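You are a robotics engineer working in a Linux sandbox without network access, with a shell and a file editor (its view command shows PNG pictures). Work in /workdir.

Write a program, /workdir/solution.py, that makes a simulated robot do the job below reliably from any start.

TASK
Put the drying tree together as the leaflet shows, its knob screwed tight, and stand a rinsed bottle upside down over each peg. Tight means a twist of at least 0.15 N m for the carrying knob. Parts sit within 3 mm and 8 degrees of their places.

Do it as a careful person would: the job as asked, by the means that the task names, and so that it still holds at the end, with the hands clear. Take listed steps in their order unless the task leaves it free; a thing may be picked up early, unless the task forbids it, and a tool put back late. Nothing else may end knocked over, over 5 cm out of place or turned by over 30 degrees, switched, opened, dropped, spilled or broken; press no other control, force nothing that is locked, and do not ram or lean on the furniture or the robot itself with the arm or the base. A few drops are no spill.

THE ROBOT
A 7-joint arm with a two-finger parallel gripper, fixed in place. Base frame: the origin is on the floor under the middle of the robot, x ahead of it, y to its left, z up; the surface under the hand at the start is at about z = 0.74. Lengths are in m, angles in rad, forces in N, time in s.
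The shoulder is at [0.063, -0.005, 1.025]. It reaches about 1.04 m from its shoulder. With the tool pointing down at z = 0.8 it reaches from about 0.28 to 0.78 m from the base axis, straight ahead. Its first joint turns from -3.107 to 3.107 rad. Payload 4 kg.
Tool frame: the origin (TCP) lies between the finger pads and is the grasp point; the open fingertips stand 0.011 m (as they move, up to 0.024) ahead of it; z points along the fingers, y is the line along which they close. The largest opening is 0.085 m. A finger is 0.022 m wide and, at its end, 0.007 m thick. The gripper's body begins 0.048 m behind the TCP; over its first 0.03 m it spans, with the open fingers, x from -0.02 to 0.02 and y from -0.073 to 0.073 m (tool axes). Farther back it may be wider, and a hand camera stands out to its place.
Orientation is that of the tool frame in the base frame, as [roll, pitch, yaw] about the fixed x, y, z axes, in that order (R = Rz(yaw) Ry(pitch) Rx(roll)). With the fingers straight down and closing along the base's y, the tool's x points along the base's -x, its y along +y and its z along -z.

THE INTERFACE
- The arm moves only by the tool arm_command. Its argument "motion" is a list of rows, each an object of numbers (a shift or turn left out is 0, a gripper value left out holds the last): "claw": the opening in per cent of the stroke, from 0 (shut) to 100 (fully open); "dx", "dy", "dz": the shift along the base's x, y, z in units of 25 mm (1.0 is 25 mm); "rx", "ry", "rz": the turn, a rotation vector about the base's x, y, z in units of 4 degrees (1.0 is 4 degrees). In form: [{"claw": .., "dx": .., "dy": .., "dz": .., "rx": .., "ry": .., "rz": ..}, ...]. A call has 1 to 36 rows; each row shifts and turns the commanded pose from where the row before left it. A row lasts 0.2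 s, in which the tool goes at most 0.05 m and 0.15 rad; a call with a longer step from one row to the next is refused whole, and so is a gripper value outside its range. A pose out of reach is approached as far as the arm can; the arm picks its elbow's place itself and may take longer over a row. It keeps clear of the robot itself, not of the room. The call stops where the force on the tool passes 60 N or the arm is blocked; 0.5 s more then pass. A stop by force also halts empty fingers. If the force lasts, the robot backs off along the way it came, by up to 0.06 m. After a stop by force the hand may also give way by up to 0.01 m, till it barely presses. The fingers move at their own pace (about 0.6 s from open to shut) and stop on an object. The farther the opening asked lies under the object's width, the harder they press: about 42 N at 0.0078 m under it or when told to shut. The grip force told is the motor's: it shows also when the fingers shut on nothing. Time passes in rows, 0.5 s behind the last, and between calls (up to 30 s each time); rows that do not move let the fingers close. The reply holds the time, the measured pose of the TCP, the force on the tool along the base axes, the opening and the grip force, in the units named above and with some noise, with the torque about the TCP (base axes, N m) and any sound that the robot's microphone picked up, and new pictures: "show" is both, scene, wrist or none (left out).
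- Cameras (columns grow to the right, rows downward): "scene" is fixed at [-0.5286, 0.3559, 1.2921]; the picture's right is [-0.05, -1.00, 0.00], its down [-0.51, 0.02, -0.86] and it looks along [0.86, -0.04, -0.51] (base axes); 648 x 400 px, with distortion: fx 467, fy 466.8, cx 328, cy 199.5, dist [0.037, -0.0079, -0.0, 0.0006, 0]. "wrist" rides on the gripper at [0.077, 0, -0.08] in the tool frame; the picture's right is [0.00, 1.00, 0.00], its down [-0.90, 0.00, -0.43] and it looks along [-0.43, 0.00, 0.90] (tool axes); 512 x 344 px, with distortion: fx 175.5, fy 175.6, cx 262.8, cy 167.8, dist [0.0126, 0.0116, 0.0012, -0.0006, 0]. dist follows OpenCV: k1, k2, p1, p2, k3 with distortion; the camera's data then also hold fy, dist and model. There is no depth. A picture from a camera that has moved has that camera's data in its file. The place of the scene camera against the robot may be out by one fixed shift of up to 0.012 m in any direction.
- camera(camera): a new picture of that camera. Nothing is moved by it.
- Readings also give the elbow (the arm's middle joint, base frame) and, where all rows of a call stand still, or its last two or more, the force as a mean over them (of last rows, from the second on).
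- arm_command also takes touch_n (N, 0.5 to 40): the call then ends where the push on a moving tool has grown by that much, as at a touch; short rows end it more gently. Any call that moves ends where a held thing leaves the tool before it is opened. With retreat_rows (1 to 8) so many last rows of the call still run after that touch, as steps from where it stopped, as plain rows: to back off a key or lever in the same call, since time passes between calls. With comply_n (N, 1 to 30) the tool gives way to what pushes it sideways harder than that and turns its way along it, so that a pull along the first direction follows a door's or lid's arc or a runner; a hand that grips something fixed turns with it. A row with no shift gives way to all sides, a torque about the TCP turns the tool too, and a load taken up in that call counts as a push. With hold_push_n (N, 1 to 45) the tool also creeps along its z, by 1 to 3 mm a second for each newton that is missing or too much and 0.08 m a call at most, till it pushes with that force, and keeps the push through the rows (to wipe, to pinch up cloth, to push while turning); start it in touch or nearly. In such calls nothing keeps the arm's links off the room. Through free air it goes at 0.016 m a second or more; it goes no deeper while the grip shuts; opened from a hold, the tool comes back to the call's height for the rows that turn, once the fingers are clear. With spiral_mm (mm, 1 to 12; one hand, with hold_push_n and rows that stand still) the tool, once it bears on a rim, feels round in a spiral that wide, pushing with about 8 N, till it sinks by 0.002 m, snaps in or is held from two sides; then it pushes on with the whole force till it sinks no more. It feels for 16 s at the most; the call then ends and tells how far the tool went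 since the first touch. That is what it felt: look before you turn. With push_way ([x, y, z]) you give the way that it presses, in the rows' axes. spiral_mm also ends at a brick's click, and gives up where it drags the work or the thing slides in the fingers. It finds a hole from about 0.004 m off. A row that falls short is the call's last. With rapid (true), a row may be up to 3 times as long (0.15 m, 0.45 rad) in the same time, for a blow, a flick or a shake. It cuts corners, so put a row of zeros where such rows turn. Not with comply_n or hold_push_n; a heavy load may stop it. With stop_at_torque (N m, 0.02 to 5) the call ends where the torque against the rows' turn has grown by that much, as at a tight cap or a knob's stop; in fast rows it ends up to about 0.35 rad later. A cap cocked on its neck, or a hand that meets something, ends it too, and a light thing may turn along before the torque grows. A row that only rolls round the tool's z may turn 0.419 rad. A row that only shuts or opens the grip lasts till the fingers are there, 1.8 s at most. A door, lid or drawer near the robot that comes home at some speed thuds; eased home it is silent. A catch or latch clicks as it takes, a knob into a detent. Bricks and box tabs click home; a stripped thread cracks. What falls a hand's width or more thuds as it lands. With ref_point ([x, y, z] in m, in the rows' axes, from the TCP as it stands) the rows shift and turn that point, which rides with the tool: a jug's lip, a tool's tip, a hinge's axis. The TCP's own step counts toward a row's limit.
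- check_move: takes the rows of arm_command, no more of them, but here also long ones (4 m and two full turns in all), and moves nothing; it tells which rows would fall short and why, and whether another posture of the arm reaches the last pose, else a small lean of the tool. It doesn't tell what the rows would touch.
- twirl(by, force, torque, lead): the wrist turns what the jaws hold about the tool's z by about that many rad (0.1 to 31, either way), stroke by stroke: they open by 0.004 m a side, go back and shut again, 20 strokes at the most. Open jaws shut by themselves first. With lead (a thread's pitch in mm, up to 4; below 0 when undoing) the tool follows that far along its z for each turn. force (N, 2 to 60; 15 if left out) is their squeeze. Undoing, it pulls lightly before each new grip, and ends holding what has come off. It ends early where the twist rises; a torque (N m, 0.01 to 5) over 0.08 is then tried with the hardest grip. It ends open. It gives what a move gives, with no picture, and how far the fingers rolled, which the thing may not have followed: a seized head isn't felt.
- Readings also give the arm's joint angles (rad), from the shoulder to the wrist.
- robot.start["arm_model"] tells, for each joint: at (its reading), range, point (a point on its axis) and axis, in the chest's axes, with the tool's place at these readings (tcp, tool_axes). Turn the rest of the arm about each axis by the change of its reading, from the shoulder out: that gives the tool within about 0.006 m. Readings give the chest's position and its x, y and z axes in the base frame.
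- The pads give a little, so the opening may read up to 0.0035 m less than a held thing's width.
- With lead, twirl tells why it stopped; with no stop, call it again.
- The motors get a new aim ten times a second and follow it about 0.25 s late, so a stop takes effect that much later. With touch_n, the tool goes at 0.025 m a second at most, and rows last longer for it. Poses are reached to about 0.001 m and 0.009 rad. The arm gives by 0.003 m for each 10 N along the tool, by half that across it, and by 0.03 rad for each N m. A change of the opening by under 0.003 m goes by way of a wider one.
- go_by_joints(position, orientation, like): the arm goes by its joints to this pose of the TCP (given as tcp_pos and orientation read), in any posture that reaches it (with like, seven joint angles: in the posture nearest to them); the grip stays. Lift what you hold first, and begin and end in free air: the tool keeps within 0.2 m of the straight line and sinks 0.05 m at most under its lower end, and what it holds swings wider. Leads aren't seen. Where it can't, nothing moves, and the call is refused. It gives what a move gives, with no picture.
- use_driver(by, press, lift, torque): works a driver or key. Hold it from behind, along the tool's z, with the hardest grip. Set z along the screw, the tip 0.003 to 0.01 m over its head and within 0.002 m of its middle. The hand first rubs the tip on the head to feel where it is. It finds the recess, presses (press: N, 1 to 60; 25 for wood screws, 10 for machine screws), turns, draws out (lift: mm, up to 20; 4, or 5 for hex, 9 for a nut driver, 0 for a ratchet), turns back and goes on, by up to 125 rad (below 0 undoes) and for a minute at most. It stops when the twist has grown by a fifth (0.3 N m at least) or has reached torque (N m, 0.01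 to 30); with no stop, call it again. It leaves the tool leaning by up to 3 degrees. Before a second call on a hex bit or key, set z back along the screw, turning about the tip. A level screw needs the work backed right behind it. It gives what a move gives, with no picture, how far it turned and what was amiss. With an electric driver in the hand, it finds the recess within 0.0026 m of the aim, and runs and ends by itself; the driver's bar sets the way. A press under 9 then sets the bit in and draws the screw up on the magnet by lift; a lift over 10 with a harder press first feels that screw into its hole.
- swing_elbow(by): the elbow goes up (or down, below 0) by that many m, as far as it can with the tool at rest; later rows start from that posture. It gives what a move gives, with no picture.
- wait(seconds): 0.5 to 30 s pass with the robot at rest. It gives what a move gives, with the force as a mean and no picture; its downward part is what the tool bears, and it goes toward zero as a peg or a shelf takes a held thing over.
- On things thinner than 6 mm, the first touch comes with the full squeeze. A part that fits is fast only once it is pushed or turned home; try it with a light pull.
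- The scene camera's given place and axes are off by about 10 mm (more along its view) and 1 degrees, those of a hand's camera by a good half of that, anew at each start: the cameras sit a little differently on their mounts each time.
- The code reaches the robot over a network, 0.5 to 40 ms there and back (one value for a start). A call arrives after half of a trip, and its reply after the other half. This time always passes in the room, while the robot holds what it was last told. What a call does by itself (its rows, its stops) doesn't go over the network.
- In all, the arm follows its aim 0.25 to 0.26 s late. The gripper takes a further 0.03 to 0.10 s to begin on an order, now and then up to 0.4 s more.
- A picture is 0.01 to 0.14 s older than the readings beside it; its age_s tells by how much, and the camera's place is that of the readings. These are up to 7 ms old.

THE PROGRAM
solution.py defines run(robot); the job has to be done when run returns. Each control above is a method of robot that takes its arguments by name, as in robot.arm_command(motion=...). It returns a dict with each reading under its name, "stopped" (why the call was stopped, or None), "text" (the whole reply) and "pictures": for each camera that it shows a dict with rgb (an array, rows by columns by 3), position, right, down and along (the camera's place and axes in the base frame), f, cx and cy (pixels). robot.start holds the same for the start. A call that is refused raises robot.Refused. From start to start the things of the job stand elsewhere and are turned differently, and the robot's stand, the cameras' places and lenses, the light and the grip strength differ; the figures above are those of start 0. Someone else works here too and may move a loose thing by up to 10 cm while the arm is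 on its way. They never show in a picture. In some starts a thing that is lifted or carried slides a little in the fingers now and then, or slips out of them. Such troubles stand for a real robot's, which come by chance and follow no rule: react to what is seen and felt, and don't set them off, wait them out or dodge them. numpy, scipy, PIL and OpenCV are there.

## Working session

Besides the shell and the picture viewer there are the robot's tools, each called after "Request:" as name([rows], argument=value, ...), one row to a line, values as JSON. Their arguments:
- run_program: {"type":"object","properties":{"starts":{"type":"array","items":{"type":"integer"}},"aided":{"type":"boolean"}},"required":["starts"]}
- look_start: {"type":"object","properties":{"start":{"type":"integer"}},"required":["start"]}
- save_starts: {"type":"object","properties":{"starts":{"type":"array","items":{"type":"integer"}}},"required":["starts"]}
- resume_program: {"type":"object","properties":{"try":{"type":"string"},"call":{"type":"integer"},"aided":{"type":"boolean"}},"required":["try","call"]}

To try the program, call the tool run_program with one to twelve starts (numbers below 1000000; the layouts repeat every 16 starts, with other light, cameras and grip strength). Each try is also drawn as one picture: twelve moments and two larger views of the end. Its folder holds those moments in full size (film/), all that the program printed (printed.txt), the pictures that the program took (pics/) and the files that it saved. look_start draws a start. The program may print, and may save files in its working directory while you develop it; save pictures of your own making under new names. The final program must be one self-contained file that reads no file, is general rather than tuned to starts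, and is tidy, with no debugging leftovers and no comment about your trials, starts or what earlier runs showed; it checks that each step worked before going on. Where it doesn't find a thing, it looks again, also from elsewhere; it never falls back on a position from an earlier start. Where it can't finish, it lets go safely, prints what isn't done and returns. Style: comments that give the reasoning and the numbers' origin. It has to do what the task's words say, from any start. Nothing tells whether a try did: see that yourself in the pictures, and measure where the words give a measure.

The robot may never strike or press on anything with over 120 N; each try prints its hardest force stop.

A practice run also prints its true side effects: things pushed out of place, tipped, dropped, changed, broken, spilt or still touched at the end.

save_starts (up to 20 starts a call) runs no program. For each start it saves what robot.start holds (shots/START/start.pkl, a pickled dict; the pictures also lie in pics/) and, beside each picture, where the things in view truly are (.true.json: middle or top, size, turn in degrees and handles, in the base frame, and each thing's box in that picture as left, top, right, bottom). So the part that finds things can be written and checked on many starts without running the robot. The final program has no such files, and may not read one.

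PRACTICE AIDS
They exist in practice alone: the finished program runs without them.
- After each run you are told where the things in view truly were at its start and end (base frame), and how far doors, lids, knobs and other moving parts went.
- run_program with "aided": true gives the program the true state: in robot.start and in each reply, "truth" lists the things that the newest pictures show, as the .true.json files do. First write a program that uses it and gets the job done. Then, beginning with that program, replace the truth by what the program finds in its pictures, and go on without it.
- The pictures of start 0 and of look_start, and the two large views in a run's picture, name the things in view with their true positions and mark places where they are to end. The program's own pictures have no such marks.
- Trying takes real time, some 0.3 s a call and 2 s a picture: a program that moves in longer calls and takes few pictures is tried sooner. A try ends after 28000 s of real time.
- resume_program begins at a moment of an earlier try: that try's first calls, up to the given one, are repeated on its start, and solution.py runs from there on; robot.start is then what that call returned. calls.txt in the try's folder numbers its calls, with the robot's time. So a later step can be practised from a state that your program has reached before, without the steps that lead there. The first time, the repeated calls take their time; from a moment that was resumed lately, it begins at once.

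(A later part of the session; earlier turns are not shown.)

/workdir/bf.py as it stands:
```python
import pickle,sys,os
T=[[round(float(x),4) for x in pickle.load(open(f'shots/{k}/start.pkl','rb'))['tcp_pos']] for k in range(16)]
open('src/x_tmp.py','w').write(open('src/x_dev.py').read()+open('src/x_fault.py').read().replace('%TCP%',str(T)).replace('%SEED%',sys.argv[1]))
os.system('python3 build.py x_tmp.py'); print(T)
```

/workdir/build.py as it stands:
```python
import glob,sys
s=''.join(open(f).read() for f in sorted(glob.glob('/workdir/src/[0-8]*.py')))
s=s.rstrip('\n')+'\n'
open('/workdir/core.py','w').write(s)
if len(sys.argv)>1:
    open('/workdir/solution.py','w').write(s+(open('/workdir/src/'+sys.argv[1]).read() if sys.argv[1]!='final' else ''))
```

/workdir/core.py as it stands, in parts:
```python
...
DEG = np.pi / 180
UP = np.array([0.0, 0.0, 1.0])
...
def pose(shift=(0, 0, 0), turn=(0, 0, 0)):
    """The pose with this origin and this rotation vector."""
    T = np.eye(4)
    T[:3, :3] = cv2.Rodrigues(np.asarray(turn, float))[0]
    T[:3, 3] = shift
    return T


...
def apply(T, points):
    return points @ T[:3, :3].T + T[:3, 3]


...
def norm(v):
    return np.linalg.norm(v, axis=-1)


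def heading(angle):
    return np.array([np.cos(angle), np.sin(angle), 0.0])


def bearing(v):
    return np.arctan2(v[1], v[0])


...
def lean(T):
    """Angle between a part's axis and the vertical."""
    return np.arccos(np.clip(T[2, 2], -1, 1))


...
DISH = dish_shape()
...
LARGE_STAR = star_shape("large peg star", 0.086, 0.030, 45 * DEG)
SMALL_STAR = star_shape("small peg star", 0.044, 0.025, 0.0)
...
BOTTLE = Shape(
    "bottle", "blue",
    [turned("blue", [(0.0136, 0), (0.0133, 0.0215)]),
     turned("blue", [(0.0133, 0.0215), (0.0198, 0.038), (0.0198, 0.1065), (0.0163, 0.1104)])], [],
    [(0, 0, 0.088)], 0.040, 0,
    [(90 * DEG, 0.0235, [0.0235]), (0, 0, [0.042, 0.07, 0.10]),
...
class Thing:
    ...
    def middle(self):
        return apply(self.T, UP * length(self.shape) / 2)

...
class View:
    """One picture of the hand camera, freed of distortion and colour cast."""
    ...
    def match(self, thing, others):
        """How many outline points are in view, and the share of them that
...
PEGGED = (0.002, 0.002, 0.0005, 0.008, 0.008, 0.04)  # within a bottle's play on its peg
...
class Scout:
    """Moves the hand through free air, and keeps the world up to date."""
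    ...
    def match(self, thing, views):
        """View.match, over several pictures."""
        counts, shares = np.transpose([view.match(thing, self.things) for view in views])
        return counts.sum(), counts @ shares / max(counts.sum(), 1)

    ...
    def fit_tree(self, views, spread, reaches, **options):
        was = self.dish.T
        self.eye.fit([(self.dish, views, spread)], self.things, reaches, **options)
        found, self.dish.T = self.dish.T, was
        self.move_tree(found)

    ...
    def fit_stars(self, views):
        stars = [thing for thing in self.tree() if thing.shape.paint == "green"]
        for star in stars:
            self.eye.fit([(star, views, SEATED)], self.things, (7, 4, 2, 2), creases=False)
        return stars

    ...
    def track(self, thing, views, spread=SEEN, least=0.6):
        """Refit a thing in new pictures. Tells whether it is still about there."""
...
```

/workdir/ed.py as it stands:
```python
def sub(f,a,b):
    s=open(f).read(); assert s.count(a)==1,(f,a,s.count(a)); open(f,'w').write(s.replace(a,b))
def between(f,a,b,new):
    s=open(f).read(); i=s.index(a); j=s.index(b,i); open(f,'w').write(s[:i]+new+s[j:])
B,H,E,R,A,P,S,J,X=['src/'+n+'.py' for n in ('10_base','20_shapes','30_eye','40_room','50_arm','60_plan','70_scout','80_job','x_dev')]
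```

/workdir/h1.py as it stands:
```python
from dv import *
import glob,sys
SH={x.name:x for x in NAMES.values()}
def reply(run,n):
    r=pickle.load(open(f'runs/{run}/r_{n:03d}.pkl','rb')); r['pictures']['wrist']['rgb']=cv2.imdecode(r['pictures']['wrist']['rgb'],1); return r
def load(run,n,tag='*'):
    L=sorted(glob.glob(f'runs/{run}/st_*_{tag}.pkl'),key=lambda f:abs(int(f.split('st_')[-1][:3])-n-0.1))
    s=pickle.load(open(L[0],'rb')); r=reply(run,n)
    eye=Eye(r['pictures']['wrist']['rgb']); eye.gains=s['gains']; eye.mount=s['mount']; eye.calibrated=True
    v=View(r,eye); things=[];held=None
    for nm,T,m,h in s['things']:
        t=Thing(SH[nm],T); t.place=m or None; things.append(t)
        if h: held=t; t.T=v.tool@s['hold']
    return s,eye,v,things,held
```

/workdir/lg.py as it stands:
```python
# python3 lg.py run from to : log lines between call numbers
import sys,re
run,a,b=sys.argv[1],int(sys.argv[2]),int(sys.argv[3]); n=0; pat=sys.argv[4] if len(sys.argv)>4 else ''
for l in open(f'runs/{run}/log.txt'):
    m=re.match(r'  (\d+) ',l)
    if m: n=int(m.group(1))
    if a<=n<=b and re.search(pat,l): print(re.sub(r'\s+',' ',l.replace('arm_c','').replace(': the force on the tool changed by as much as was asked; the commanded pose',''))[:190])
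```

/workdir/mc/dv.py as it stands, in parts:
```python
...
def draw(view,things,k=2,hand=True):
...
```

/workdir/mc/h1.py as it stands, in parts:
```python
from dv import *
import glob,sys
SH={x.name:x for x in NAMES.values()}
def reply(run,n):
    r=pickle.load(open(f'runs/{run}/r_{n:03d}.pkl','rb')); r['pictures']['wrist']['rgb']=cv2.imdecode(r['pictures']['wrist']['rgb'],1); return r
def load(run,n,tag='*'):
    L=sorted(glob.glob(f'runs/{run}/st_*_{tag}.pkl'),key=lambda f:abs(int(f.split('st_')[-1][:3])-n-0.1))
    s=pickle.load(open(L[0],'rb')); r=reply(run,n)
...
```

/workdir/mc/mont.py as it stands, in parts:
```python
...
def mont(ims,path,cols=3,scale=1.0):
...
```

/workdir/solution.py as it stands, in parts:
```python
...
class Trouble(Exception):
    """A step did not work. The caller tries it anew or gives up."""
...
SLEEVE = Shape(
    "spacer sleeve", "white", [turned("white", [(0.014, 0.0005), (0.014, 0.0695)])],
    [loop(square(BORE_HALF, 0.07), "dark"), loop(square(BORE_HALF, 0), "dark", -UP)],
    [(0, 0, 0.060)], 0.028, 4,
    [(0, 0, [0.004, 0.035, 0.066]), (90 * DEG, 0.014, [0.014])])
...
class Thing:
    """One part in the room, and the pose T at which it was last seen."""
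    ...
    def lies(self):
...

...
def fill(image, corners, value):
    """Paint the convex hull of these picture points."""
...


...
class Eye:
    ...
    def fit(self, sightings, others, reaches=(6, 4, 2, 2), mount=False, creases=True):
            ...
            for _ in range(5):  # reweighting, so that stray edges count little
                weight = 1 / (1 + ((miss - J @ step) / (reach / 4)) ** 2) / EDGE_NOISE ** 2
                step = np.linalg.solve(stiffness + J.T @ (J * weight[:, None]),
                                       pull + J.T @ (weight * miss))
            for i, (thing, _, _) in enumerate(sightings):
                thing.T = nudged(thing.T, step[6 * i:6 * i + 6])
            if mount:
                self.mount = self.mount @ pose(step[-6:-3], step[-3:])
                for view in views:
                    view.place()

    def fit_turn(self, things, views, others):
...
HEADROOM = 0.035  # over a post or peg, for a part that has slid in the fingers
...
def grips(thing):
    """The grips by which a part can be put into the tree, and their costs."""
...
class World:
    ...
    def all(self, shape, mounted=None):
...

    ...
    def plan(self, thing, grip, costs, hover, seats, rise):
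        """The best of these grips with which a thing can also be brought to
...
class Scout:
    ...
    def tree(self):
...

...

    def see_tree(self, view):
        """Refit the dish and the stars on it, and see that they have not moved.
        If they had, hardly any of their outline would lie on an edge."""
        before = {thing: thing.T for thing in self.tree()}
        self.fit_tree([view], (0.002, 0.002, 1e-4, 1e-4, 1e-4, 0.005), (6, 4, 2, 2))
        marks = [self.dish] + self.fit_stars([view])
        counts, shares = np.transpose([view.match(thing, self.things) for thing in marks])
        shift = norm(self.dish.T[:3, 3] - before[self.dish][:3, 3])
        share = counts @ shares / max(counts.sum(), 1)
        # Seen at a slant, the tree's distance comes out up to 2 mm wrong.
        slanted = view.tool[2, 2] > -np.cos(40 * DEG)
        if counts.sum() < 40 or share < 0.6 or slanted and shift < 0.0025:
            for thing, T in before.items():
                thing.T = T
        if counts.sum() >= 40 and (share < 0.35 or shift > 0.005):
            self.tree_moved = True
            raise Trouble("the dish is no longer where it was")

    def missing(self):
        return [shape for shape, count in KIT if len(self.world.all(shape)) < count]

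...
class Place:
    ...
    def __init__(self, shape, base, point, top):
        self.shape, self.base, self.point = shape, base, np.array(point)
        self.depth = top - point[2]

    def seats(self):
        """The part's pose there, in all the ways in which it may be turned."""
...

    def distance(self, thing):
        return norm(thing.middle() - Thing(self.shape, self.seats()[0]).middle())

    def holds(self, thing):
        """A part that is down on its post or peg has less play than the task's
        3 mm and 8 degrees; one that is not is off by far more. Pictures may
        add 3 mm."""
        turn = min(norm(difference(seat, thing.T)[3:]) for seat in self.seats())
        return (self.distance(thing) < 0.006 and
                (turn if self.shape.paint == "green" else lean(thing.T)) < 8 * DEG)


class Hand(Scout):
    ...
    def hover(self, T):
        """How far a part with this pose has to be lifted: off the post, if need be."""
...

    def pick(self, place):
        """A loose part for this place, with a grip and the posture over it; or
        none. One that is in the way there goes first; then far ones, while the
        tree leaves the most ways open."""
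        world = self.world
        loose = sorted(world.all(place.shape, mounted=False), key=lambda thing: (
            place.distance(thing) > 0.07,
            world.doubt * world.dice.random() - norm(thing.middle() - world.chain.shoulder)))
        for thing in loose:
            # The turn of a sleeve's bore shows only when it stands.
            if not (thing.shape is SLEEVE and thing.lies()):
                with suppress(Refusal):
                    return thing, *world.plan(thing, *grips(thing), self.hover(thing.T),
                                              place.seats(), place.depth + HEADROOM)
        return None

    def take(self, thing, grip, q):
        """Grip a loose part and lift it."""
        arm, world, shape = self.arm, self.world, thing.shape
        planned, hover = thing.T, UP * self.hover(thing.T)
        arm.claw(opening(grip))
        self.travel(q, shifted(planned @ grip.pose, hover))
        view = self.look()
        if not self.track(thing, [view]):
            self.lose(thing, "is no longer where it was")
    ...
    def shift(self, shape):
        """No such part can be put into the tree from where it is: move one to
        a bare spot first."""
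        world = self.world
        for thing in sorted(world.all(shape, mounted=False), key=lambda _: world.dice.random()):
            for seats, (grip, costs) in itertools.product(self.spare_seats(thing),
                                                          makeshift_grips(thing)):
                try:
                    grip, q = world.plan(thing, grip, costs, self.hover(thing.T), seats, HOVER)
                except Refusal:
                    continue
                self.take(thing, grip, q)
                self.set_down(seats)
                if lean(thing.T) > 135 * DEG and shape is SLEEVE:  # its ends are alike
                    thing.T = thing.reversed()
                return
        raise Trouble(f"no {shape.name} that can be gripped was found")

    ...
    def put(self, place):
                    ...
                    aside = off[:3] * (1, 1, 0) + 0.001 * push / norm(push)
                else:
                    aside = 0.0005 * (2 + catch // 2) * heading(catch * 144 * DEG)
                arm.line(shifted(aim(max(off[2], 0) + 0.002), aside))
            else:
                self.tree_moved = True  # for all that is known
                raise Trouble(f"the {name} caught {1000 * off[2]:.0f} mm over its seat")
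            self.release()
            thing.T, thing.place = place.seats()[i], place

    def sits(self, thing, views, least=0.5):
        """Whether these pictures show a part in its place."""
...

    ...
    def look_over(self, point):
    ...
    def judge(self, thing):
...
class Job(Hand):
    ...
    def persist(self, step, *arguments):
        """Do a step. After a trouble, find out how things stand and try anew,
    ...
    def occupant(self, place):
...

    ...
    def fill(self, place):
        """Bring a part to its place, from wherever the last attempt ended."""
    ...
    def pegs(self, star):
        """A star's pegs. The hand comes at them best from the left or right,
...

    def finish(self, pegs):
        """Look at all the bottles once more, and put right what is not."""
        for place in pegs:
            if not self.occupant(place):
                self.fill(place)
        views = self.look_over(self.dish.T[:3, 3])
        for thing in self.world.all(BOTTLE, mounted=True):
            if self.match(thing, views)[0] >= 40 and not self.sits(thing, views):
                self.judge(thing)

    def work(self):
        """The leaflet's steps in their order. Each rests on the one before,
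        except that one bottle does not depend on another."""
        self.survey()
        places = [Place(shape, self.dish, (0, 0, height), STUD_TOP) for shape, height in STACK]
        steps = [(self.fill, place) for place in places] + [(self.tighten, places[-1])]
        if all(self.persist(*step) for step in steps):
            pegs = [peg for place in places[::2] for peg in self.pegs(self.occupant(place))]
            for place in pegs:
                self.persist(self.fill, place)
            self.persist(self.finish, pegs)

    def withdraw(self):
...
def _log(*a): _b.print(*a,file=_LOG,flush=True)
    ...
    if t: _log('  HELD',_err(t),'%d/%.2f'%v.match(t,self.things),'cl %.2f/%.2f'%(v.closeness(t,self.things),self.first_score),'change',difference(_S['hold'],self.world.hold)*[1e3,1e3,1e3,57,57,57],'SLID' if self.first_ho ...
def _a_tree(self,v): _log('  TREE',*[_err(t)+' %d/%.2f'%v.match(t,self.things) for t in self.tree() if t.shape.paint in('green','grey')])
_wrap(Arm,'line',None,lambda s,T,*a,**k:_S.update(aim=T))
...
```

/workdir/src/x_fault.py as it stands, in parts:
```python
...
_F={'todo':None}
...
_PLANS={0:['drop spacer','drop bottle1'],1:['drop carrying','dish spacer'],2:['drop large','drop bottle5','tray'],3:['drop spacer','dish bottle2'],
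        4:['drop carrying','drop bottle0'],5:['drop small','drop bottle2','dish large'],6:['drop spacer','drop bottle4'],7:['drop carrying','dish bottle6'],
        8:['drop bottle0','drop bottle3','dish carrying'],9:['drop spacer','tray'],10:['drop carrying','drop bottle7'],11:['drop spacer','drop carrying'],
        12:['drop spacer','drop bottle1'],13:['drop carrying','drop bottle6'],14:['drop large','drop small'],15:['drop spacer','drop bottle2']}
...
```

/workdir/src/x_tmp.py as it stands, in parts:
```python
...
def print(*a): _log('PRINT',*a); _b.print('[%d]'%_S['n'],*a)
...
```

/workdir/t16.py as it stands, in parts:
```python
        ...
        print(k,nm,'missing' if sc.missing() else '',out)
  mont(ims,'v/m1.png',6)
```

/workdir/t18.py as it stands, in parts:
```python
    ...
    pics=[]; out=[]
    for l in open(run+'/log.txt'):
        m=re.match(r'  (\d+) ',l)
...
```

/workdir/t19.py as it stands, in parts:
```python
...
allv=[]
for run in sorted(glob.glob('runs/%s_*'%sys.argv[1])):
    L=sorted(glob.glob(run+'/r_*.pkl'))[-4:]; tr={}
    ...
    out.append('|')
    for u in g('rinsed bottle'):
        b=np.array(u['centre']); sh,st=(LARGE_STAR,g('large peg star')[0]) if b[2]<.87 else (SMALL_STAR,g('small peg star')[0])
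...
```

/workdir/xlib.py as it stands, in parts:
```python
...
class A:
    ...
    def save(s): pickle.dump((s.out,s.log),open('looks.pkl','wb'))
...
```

```bash
cd /workdir && cat > t20.py <<'E'
# bottle placement error sources
from h1 import *
import re
rows=[]
for run in sorted(glob.glob('runs/%s_*'%sys.argv[1])):
    pics=[]; put=False; H=None
    for l in open(run+'/log.txt'):
        m=re.match(r'  (\d+) ',l)
        if m and ' pic ' in l: pics.append(int(m.group(1)))
        if l.startswith('PUT'): put=l
        if l.startswith('  HELD bottle'): H=pics[-1]
        if l.startswith('  TRACK bottle') and 'off' in l and put and H:
            s,eye,v,things,held=load(run[5:],H,'held'); n=pics[-1]
            s2,_,_,th2,_=load(run[5:],n,'track')
            tr=reply(run[5:],H)['truth']; tr2=reply(run[5:],n)['truth']
            mid=held.middle(); up=mid[2]>.87; sh=SMALL_STAR if up else LARGE_STAR
            def peg(T): P=apply(T,np.array(sh.grips)); return P[np.argmin(norm((P-mid)[:,:2]))][:2]
            st=[u for u in tr+tr2 if u['name']==sh.name]
            B=[u for u in tr if u['name']=='rinsed bottle' and norm(u['centre']-mid)<.01]; B2=[u for u in tr2 if u['name']=='rinsed bottle' and norm(u['centre']-mid)<.01]
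            if st and B and B2:
                pt=peg(pose(st[0]['centre'],UP*st[0]['yaw']*DEG)); pm=peg([t for t in things if t.shape is sh][0].T)
                R=np.array([heading(bearing(v.tool[:3,2]))[:2],heading(bearing(v.tool[:3,2])+np.pi/2)[:2]])*1e3
                seen=min((t for t in th2 if t.shape is BOTTLE),key=lambda t:norm(t.middle()-mid))
                rows.append(np.r_[R@(B2[0]['centre'][:2]-pt),R@(B[0]['centre'][:2]-mid[:2]),R@(pm-pt),R@(mid[:2]-pm),R@(np.subtract(B2[0]['centre'],B[0]['centre'])[:2]),R@(seen.middle()[:2]-peg([t for t in th2 if t.shape is sh][0].T)),180-B[0]['tilt'],up,180-lean(s['hold'])/DEG,s['hold'][0,2]])
                if norm(rows[-1][:2])>2.3: print(run[5:],H,rows[-1].round(1))
            put=False
rows=np.array(rows); print('final, held true-model, peg model-true, aim, release, seen, tilt, up, slant, camz'); print(len(rows),rows.mean(0)); print(rows.std(0)); np.save('v/rows.npy',rows)
E
python3 t20.py '01[24]'
```

```text
012_start21 329 [-2.4  0.4 -1.1 -0.5 -0.8  0.9 -0.6 -0.   0.   0.  -0.6 -0.5  0.   1.  61.9 -0.9]
012_start24 271 [ 2.2  0.9 -1.7  0.3 -0.   0.   1.7  1.1  2.2 -0.6  1.7  1.   2.   1.  55.3 -0.8]
012_start24 298 [ 2.1  1.  -1.8 -0.4  0.   0.   0.4  0.3  3.5  1.   0.8  0.4  4.   1.  61.1 -0.9]
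012_start24 327 [ 2.9 -0.8 -0.3 -0.1 -0.  -0.   0.1 -0.4  3.1 -0.3  2.3 -0.2  3.   1.  61.7 -0.9]
012_start4 160 [ 2.5  1.   0.4  0.7  0.  -0.   0.7  0.4  1.4 -0.   1.8  0.5  2.   0.  79.6 -1. ]
012_start4 186 [ 2.7 -1.3  0.7  0.3  0.1  0.4  1.  -1.7  1.  -0.3  1.2 -1.4  1.   0.  80.1 -1. ]
012_start43 204 [-0.6 -2.7 -0.2  0.4 -1.6 -2.6 -0.   0.3  1.2 -0.8  0.2  0.2  1.   0.  79.8 -1. ]
012_start43 231 [-2.8 -2.3  0.4 -0.4 -2.8 -2.4 -0.4  0.4  0.   0.  -1.4 -0.1  0.   0.  79.7 -1. ]
012_start43 258 [-1.3 -2.4  0.   0.4 -1.7 -2.7 -0.6 -0.1  1.  -0.1 -0.3 -0.2  0.   0.  79.9 -1. ]
012_start6 356 [ 2.4 -0.1  0.9  0.2 -1.   0.3  0.3 -0.6  2.2 -0.1 -0.1 -0.   3.   1.  69.5 -0.9]
012_start7 235 [ 3.1 -0.6  0.8  0.3  1.3 -0.5  0.1  0.1  0.9 -0.5 -0.9  0.4  2.   0.  80.  -1. ]
012_start7 372 [ 1.  -2.8  0.4 -0.5  0.3 -0.5 -0.1 -0.4  0.4 -1.4 -0.7 -2.4  2.   1.  62.3 -0.9]
014_start3 264 [ 2.7 -0.7  0.3 -0.3  0.2  0.7  0.9 -0.8  1.4 -0.4  0.7 -1.   1.   0.  62.3 -0.9]
014_start3 439 [ 2.2 -1.   0.5 -0.2 -0.7 -0.5  1.  -0.1  1.4 -0.2 -1.3  0.6  1.   1.  62.9 -0.9]
014_start4 393 [ 3.   2.1  0.7  0.5  0.3  0.7  1.   1.   1.  -0.1  1.   1.   1.   1.  79.8 -1. ]
014_start5 346 [ 0.3 -2.3 -1.6  0.   0.1 -1.2  0.8 -0.8  0.9 -0.3  1.4 -0.8  1.   1.  55.3 -0.8]
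014_start7 267 [-1.7 -2.2 -0.6 -0.1 -1.7 -1.7 -0.4 -0.6  1.   0.1 -0.  -0.6  1.   0.  70.3 -0.9]
014_start7 347 [ 2.5 -0.9  0.1 -0.1  1.6  0.6 -0.2 -1.3  1.  -0.1 -0.2 -1.6  1.   1.  79.7 -1. ]
014_start7 396 [ 2.2 -2.  -0.4 -0.1  1.3 -0.5  0.3 -1.1  1.  -0.2 -0.8 -1.3  0.   1.  70.2 -0.9]
014_start9 272 [ 2.5  0.3  0.1 -0.5  1.2  1.3  1.1 -0.5  0.   0.   0.7 -1.   0.   0.  61.9 -0.9]
final, held true-model, peg model-true, aim, release, seen, tilt, up, slant, camz
188 [ 0.34 -0.18 -0.31 -0.06 -0.11 -0.01  0.05 -0.05  0.71 -0.06 -0.03 -0.12  0.9   0.49 66.86 -0.88]
[1.16 0.91 0.68 0.46 0.71 0.71 0.55 0.59 0.68 0.48 1.09 0.75 0.67 0.5  9.33 0.24]
```

```bash
cd /workdir && cat > t21.py <<'E'
# accuracy of the final look over the tree
from h1 import *
import re
rows=[]; ims=[]
for run in sorted(glob.glob('runs/%s_*'%sys.argv[1])):
    txt=open(run+'/log.txt').read()
    if 'FINISH' not in txt: continue
    ns=[int(m) for m in re.findall(r'^  (\d+) \S+ arm_c  pic',txt.split('FINISH')[1],re.M)][:3]
    if len(ns)<3: continue
    s,eye,v,things,held=load(run[5:],ns[-1],'track'); R=[reply(run[5:],n) for n in ns]; V=[View(r,eye) for r in R]; tr=sum((r['truth'] for r in R),[])
    sc=Scout.__new__(Scout); sc.eye=eye; sc.things=things; sc.dish=[t for t in things if t.shape is DISH][0]
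    if len(sys.argv)>2:
        sc.fit_tree(V,(0.002, 0.002, 1e-4, 1e-4, 1e-4, 0.005),(4,2,2)); sc.fit_stars(V)
    for t in things:
        if t.shape is BOTTLE and t.place:
            sc.track(t,V,(.002,.002,1e-4,1e-4,1e-4,.04) if len(sys.argv)>2 else PEGGED)
            mid=t.middle(); up=mid[2]>.87; sh=SMALL_STAR if up else LARGE_STAR
            def peg(T): P=apply(T,np.array(sh.grips)); return P[np.argmin(norm((P-mid)[:,:2]))][:2]
            st=[u for u in tr if u['name']==sh.name]; B=[u for u in tr if u['name']=='rinsed bottle' and norm(u['centre']-mid)<.01]
            if st and B:
                pt=peg(pose(st[0]['centre'],UP*st[0]['yaw']*DEG)); pm=peg([u for u in things if u.shape is sh][0].T)
                rows.append(np.r_[1e3*(B[0]['centre'][:2]-pt),1e3*(mid[:2]-pm),1e3*(mid[:2]-B[0]['centre'][:2]),1e3*(pm-pt),up,sc.match(t,V)[0]])
    if len(ims)<6: ims+=[draw(v,things,k=1,hand=False) for v in V]
rows=np.array(rows); mont(ims,'v/m1.png',3)
for up in (0,1):
    r=rows[rows[:,8]==up]; print(up,len(r),'meas-true',(r[:,2:4]-r[:,:2]).std(0),'bottle',r[:,4:6].std(0),'peg',r[:,6:8].std(0),'n',np.percentile(r[:,9],[5,25,50]))
big=rows[np.maximum(norm(rows[:,:2]),norm(rows[:,2:4]))>2.2]; print(np.c_[norm(big[:,:2]),norm(big[:,2:4]),big[:,8:]].round(1).tolist())
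E
python3 t21.py '01[24]'; python3 t21.py '01[24]' 1
```

```text
0 88 meas-true [0.8  0.64] bottle [0.57 0.55] peg [0.61 0.67] n [57. 58. 95.]
1 88 meas-true [0.66 0.69] bottle [0.41 0.52] peg [0.66 0.79] n [140.35 154.   170.5 ]
[[3.1, 2.7, 1.0, 165.0], [2.3, 1.9, 1.0, 230.0], [2.2, 2.1, 0.0, 132.0], [2.1, 2.5, 0.0, 57.0], [2.3, 2.8, 1.0, 151.0], [2.3, 2.3, 1.0, 170.0], [2.7, 2.7, 0.0, 112.0], [2.1, 2.8, 1.0, 146.0], [3.0, 1.7, 0.0, 58.0], [2.7, 2.3, 0.0, 60.0], [3.6, 3.3, 0.0, 115.0], [2.7, 2.5, 0.0, 77.0], [2.4, 2.4, 1.0, 181.0], [3.0, 2.7, 1.0, 158.0], [3.1, 2.7, 0.0, 116.0], [1.1, 2.6, 1.0, 244.0], [2.4, 2.7, 1.0, 185.0], [1.9, 3.4, 1.0, 189.0], [2.8, 2.3, 0.0, 126.0], [3.6, 2.1, 1.0, 228.0], [2.4, 0.3, 1.0, 149.0], [2.1, 2.8, 0.0, 128.0], [3.0, 1.4, 1.0, 164.0], [2.6, 1.3, 1.0, 202.0], [2.8, 2.8, 0.0, 57.0], [2.2, 1.7, 0.0, 58.0], [1.4, 2.6, 0.0, 119.0], [2.2, 1.8, 0.0, 57.0], [2.2, 0.9, 0.0, 120.0], [2.2, 1.1, 0.0, 115.0]]
0 88 meas-true [0.7  0.61] bottle [0.53 0.55] peg [0.53 0.63] n [57.   58.75 94.5 ]
1 88 meas-true [0.61 0.61] bottle [0.41 0.51] peg [0.61 0.73] n [139.7 153.5 170.5]
[[3.1, 2.8, 1.0, 163.0], [2.3, 1.6, 1.0, 231.0], [2.2, 2.0, 0.0, 132.0], [2.1, 2.7, 0.0, 57.0], [2.3, 2.6, 1.0, 151.0], [2.3, 2.3, 1.0, 167.0], [2.7, 2.8, 0.0, 112.0], [2.1, 2.7, 1.0, 146.0], [3.0, 1.6, 0.0, 58.0], [2.7, 2.3, 0.0, 60.0], [3.6, 3.0, 0.0, 117.0], [2.7, 2.4, 0.0, 78.0], [2.4, 2.3, 1.0, 179.0], [3.0, 2.5, 1.0, 156.0], [3.1, 2.0, 0.0, 116.0], [1.0, 2.3, 1.0, 142.0], [2.4, 2.4, 1.0, 186.0], [1.9, 2.5, 1.0, 186.0], [2.8, 2.6, 0.0, 127.0], [3.6, 2.4, 1.0, 229.0], [2.4, 0.4, 1.0, 148.0], [2.1, 2.3, 0.0, 129.0], [3.0, 1.3, 1.0, 165.0], [2.6, 1.6, 1.0, 203.0], [2.8, 2.3, 0.0, 57.0], [2.2, 1.5, 0.0, 59.0], [1.4, 2.4, 0.0, 119.0], [2.2, 1.6, 0.0, 57.0], [2.2, 1.1, 0.0, 120.0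], [2.2, 1.4, 0.0, 114.0]]
```

View /workdir/v/m1.png

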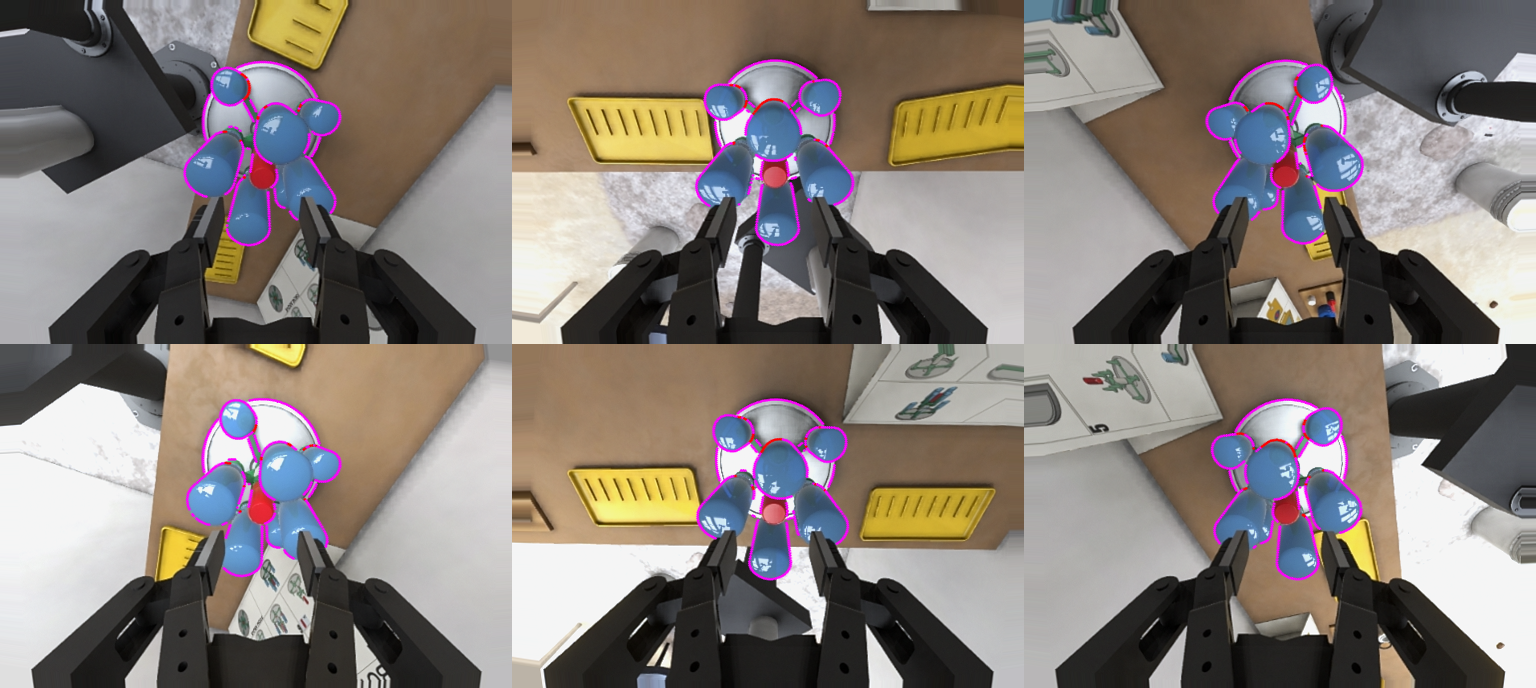

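```bash
cd /workdir && python3 lg.py 012_start43 120 262 'TREE|twirl|PUT|TIGHT|TRACK.*off|claw6' | cut -c1-190 | head -48
```

```text
 TREE drip d [-0.1 0.7 0. ] lean 0.0/0 yaw 1.9 165/1.00 large [-0.4 0.7 0.2] lean 0.1/0 yaw 0.0 136/0.99 small [-0.4 0.2 0. ] lean 0.4/0 yaw -0.4 116/1.00 
 TREE drip d [0. 0.5 0. ] lean 0.0/0 yaw 1.9 173/1.00 large [-0.3 0.6 0.1] lean 0.1/0 yaw 0.0 144/0.99 small [-0.2 -0. 0.1] lean 0.5/0 yaw -0.4 143/0.99 
 TREE drip d [-0. 0.5 0. ] lean 0.0/0 yaw 1.9 171/1.00 large [-0.2 0.5 0.1] lean 0.1/0 yaw 0.1 145/0.99 small [-0.2 -0.1 0.2] lean 0.5/0 yaw -0.4 143/0.98 
 TREE drip d [0. 0.3 0. ] lean 0.0/0 yaw 1.9 160/1.00 large [-0.2 0.3 0.1] lean 0.1/0 yaw 0.1 144/0.95 small [-0.3 -0.3 0.3] lean 0.6/0 yaw -0.3 100/0.97 
 TRACK carryi [-0.5 -0. -0.6] lean 0.4/0 73/0.96 off [-0.5 -0.3 0.3] 
TIGHTEN 
 TREE drip d [0.1 0.7 0. ] lean 0.0/0 yaw 1.9 156/1.00 large [-0.2 0.6 0.1] lean 0.1/0 yaw 0.1 138/0.97 small [-0.3 0. 0.4] lean 0.7/0 yaw -0.2 98/0.96 
 148 357s twirl d [-0.5 -1.5 -3.2] z220.0 F [-0.18, 0.1, -0.02] w38.3 fingers rolled:15.882 strokes:6 
 149 430s twirl d [-0.2 1. -2.5] z217.5 F [-0.02, 0.02, 0.06] w38.3 fingers rolled:15.708 strokes:6 
 150 478s twirl d [ 0.2 -0.7 -0.7] z216.8 F [-0.05, 0.05, 0.09] w39.0 the twist at the wrist rose to the torque asked for fingers rolled:6.51 strokes:5 
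 TREE drip d [-0.2 0.2 0. ] lean 0.0/0 yaw 1.9 150/1.00 large [-0.5 0.2 0.1] lean 0.1/0 yaw -0.1 130/1.00 small [-0.3 -0.2 0.3] lean 0.7/0 yaw 0.3 154/0.98 
 TRACK carryi [-0.4 0.3 0.8] lean 0.2/0 55/0.93 off [-0.2 0. -6.3] 
 154 483s claw61 d [0. 0. 0.] z263.1 F [-0.02, -0.08, 0.25] w52.5 
PUT at [60.8 60.8 7.5] slant 90 camz -1.00 
 TREE drip d [-0.2 0.2 0. ] lean 0.0/0 yaw 1.9 0/0.00 large [-0.5 0.2 0.1] lean 0.1/0 yaw -0.1 41/0.80 small [-0.3 -0.2 0.3] lean 0.7/0 yaw 0.3 403/0.55 
 TREE drip d [-0.2 0.2 0. ] lean 0.0/0 yaw 1.9 0/0.00 large [-0.5 0.2 0.1] lean 0.1/0 yaw -0.1 127/0.69 small [-0.3 -0.2 0.3] lean 0.7/0 yaw 0.3 331/0.44 
 TREE drip d [-0.2 0.2 0. ] lean 0.0/0 yaw 1.9 0/0.00 large [-0.5 0.2 0.1] lean 0.1/0 yaw -0.1 366/0.44 small [-0.3 -0.2 0.3] lean 0.7/0 yaw 0.3 159/0.62 
 178 533s claw61 d [ 0.2 -0.2 -1.4] z116.7 F [-0.18, 0.4, 0.64] w51.8 
 TREE drip d [-0.2 0.2 0. ] lean 0.0/0 yaw 1.9 0/0.00 large [-0.5 0.2 0.1] lean 0.1/0 yaw -0.1 18/0.56 small [-0.3 -0.2 0.3] lean 0.7/0 yaw 0.3 413/0.45 
 TRACK bottle [ 1.2 0.1 -0.6] lean 0.1/180 147/0.86 off [-0.2 0.5 -0.5] 
 181 537s claw61 d [ 0. 0. -0.1] z205.9 F [0.26, -0.07, -0.19] w51.8 
PUT at [-60.8 -60.8 7.5] slant 80 camz -0.98 
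 TREE drip d [-2.8 -0.2 0. ] lean 0.0/0 yaw 1.9 55/1.00 large [-2.1 -0.8 -0.2] lean 0.4/0 yaw 0.9 93/0.99 small [-3.2 -0.6 -1. ] lean 0.4/0 yaw 1.3 157/0.84 
 TREE drip d [-2.8 -0.2 0. ] lean 0.0/0 yaw 1.9 76/1.00 large [-2.1 -0.8 -0.2] lean 0.4/0 yaw 0.9 228/0.85 small [-3.2 -0.6 -1. ] lean 0.4/0 yaw 1.3 155/0.80 
 TREE drip d [-2.8 -0.2 0. ] lean 0.0/0 yaw 1.9 118/0.36 large [-2.1 -0.8 -0.2] lean 0.4/0 yaw 0.9 336/0.72 small [-3.2 -0.6 -1. ] lean 0.4/0 yaw 1.3 50/0.48 
 205 586s claw61 d [-0.3 0.2 -0.8] z120.6 F [-0.17, -0.12, 0.45] w52.1 
 TREE drip d [-2.8 -0.2 0. ] lean 0.0/0 yaw 1.9 30/1.00 large [-2.1 -0.8 -0.2] lean 0.4/0 yaw 0.9 91/0.99 small [-3.2 -0.6 -1. ] lean 0.4/0 yaw 1.3 205/0.77 
 TRACK bottle [-0.7 0.4 -0.6] lean 0.1/180 82/0.83 off [ 0.3 0.1 -0.7] 
 208 590s claw61 d [0. 0. 0.1] z210.9 F [-0.16, -0.31, 0.35] w52.1 
PUT at [-60.8 60.8 7.5] slant 80 camz -0.98 
 TREE drip d [-2.8 -0.2 0. ] lean 0.0/0 yaw 1.9 0/0.00 large [-2.1 -0.8 -0.2] lean 0.4/0 yaw 0.9 48/0.88 small [-3.2 -0.6 -1. ] lean 0.4/0 yaw 1.3 365/0.27 
 TREE drip d [-2.8 -0.2 0. ] lean 0.0/0 yaw 1.9 0/0.00 large [-2.1 -0.8 -0.2] lean 0.4/0 yaw 0.9 171/0.71 small [-3.2 -0.6 -1. ] lean 0.4/0 yaw 1.3 344/0.26 
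 TREE drip d [-2.8 -0.2 0. ] lean 0.0/0 yaw 1.9 80/0.55 large [-2.1 -0.8 -0.2] lean 0.4/0 yaw 0.9 352/0.52 small [-3.2 -0.6 -1. ] lean 0.4/0 yaw 1.3 167/0.41 
 232 634s claw61 d [ 0. -0.3 -1.5] z118.5 F [0.55, 0.09, 0.5] w51.8 
 TREE drip d [-2.8 -0.2 0. ] lean 0.0/0 yaw 1.9 0/0.00 large [-2.1 -0.8 -0.2] lean 0.4/0 yaw 0.9 49/0.88 small [-3.2 -0.6 -1. ] lean 0.4/0 yaw 1.3 385/0.28 
 TRACK bottle [-1.3 0.5 -0.6] lean 0.1/180 74/1.00 off [-1.2 0.4 -0.7] 
 235 638s claw61 d [0. 0. 0.] z210.1 F [0.2, 0.04, -0.04] w51.8 
PUT at [ 60.8 -60.8 7.5] slant 80 camz -0.99 
 TREE drip d [ 0.7 -1. 0. ] lean 0.0/0 yaw 1.9 62/1.00 large [ 1.4 -1.6 -0.2] lean 0.4/0 yaw 0.9 0/0.00 small [ 0.1 -1. -1.7] lean 0.2/0 yaw -0.0 119/0.93 
 TREE drip d [ 0.7 -1. 0. ] lean 0.0/0 yaw 1.9 61/1.00 large [ 1.4 -1.6 -0.2] lean 0.4/0 yaw 0.9 81/0.85 small [ 0.1 -1. -1.7] lean 0.2/0 yaw -0.0 96/0.91 
 TREE drip d [ 0.7 -1. 0. ] lean 0.0/0 yaw 1.9 118/0.77 large [ 1.4 -1.6 -0.2] lean 0.4/0 yaw 0.9 190/0.69 small [ 0.1 -1. -1.7] lean 0.2/0 yaw -0.0 31/0.84 
 259 687s claw61 d [ 0.2 -0.2 -2.3] z119.1 F [0.0, 0.13, 1.0] w52.4 
 TREE drip d [ 0.7 -1. 0. ] lean 0.0/0 yaw 1.9 35/1.00 large [ 1.4 -1.6 -0.2] lean 0.4/0 yaw 0.9 0/0.00 small [ 0.1 -1. -1.7] lean 0.2/0 yaw -0.0 180/0.96 
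 TRACK bottle [ 0.5 -0.7 -1.4] lean 0.0/180 124/0.91 off [ 0.3 -0.4 -0.8] 
 262 696s claw61 d [0. 0. 0.] z210.1 F [-0.16, -0.1, 0.1] w52.4 
```

```bash
cd /workdir && python3 - <<'E'
from ed import *
between(S,"    def see_tree(self, view):","    def missing(self):",'''    def see_tree(self, *views):
        """Refit the dish and the stars on it, and see that they have not moved.
        If they had, hardly any of their outline would lie on an edge."""
        before = {thing: thing.T for thing in self.tree()}
        self.fit_tree(views, (0.002, 0.002, 1e-4, 1e-4, 1e-4, 0.005), (6, 4, 2, 2))
        marks = [self.dish] + self.fit_stars(views)
        counts, shares = np.transpose([self.match(thing, views) for thing in marks])
        shift = norm(self.dish.T[:3, 3] - before[self.dish][:3, 3])
        share = counts @ shares / max(counts.sum(), 1)
        # At a slant, 1 mm of error in height makes 3 mm in distance. Such a
        # picture only serves as a check.
        slanted = views[0].tool[2, 2] > -np.cos(40 * DEG)
        if counts.sum() < 40 or share < 0.6 or slanted:
            for thing, T in before.items():
                thing.T = T
        if counts.sum() >= 40 and (share < 0.35 or shift > 0.005):
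            self.tree_moved = True
            raise Trouble("the dish is no longer where it was")

''')
sub(J,"        for view in views:\n            self.see_tree(view)\n        return views","        self.see_tree(*views)\n        return views")
sub(J,"        self.depth = top - point[2]\n","        self.depth = top - point[2]\n        self.fillings = 0  # how often a part has been let go of here\n")
sub(J,'''    def distance(self, thing):
        return norm(thing.middle() - Thing(self.shape, self.seats()[0]).middle())
''','''    def offset(self, thing):
        return thing.middle() - Thing(self.shape, self.seats()[0]).middle()
''')
sub(J,"return (self.distance(thing) < 0.006 and","return (norm(self.offset(thing)) < 0.006 and")
between(J,"    def pick(self, place):","    def take(self",'''    def way(self, thing, place):
        """A grip that takes a part to a place, and the posture over it; or none.
        The turn of a sleeve's bore shows only when it stands."""
        if not (thing.shape is SLEEVE and thing.lies()):
            with suppress(Refusal):
                return self.world.plan(thing, *grips(thing), self.hover(thing.T),
                                       place.seats(), place.depth + HEADROOM)
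        return None

    def pick(self, place):
        """A loose part for this place and its way there; or none. One that is
        in the way there goes first; then far ones, while the tree leaves the
        most ways open."""
        world = self.world
        loose = sorted(world.all(place.shape, mounted=False), key=lambda thing: (
            norm(place.offset(thing)) > 0.07,
            world.doubt * world.dice.random() - norm(thing.middle() - world.chain.shoulder)))
        return next(((thing, *way) for thing in loose if (way := self.way(thing, place))), None)

''')
sub(J,"            thing.T, thing.place = place.seats()[i], place\n","            thing.T, thing.place = place.seats()[i], place\n            place.fillings += 1\n")
between(J,"    def finish(self, pegs):","    def work(self):",'''    def finish(self, pegs):
        """Look at the bottles from above, and put right what is not."""
        for place in pegs:
            if not self.occupant(place):
                self.fill(place)
        views = self.look_over(self.dish.T[:3, 3])
        bottles = [self.occupant(place) for place in pegs]
        for thing in bottles:
            if self.match(thing, views)[0] >= 40 and not self.sits(thing, views):
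                self.judge(thing)
        # A bottle's 2.8 mm of play use up nearly all of the 3 mm allowed, and
        # these pictures are good to 0.5 mm. One near the edge is set down anew.
        for thing, place in zip(bottles, pegs):
            if norm(place.offset(thing)[:2]) > 0.0022 and place.fillings < 3 and self.way(thing, place):
                thing.place = None
                self.finish(pegs)
                return

''')
sub(J,'''            pegs = [peg for place in places[::2] for peg in self.pegs(self.occupant(place))]
            for place in pegs:
                self.persist(self.fill, place)
            self.persist(self.finish, pegs)
''','''            pegs = []
            for star in [self.occupant(place) for place in places[::2]]:
                for place in self.pegs(star):
                    pegs.append(place)
                    self.persist(self.fill, place)
                self.persist(self.finish, pegs)
''')
sub(J,'''        raise Trouble(f"no {shape.name} that can be gripped was found")''','''        for thing in world.all(shape, mounted=False):
            self.unsure_near = thing.middle()  # it may lie otherwise than it seemed
        raise Trouble(f"no {shape.name} that can be gripped was found")''')
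sub(X,"def _a_tree(self,v): _log","def _a_tree(self,v,*a): _log")
E
python3 build.py; python3 -c "import core"; python3 --version; sed -i 's/^_PLANS=.*/_PLANS={k:[] for k in range(16)}; _OLD={0:[],/' src/x_fault.py; cat >> src/x_fault.py <<'E'
_put=Job.put
def _fput(self,place):
    if place.shape is BOTTLE and place.fillings==0 and _F['rng'].random()<.3:
        d=heading(_F['rng'].uniform(0,7))*.0028; _log('BIASED',d*1e3); p=place.point.copy(); place.point=p+d
        try: _put(self,place)
        finally: place.point=p
    else: _put(self,place)
Job.put=_fput
_PLANS.update({12:['drop spacer'],13:['drop carrying'],14:['drop large','drop small'],15:['drop spacer','drop bottle2'],0:['drop carrying'],5:['drop carrying'],8:['drop spacer']})
E
python3 bf.py 200 >/dev/null; python3 -c "import ast;ast.parse(open('solution.py').read())"
```

```text
Python 3.13.15
```

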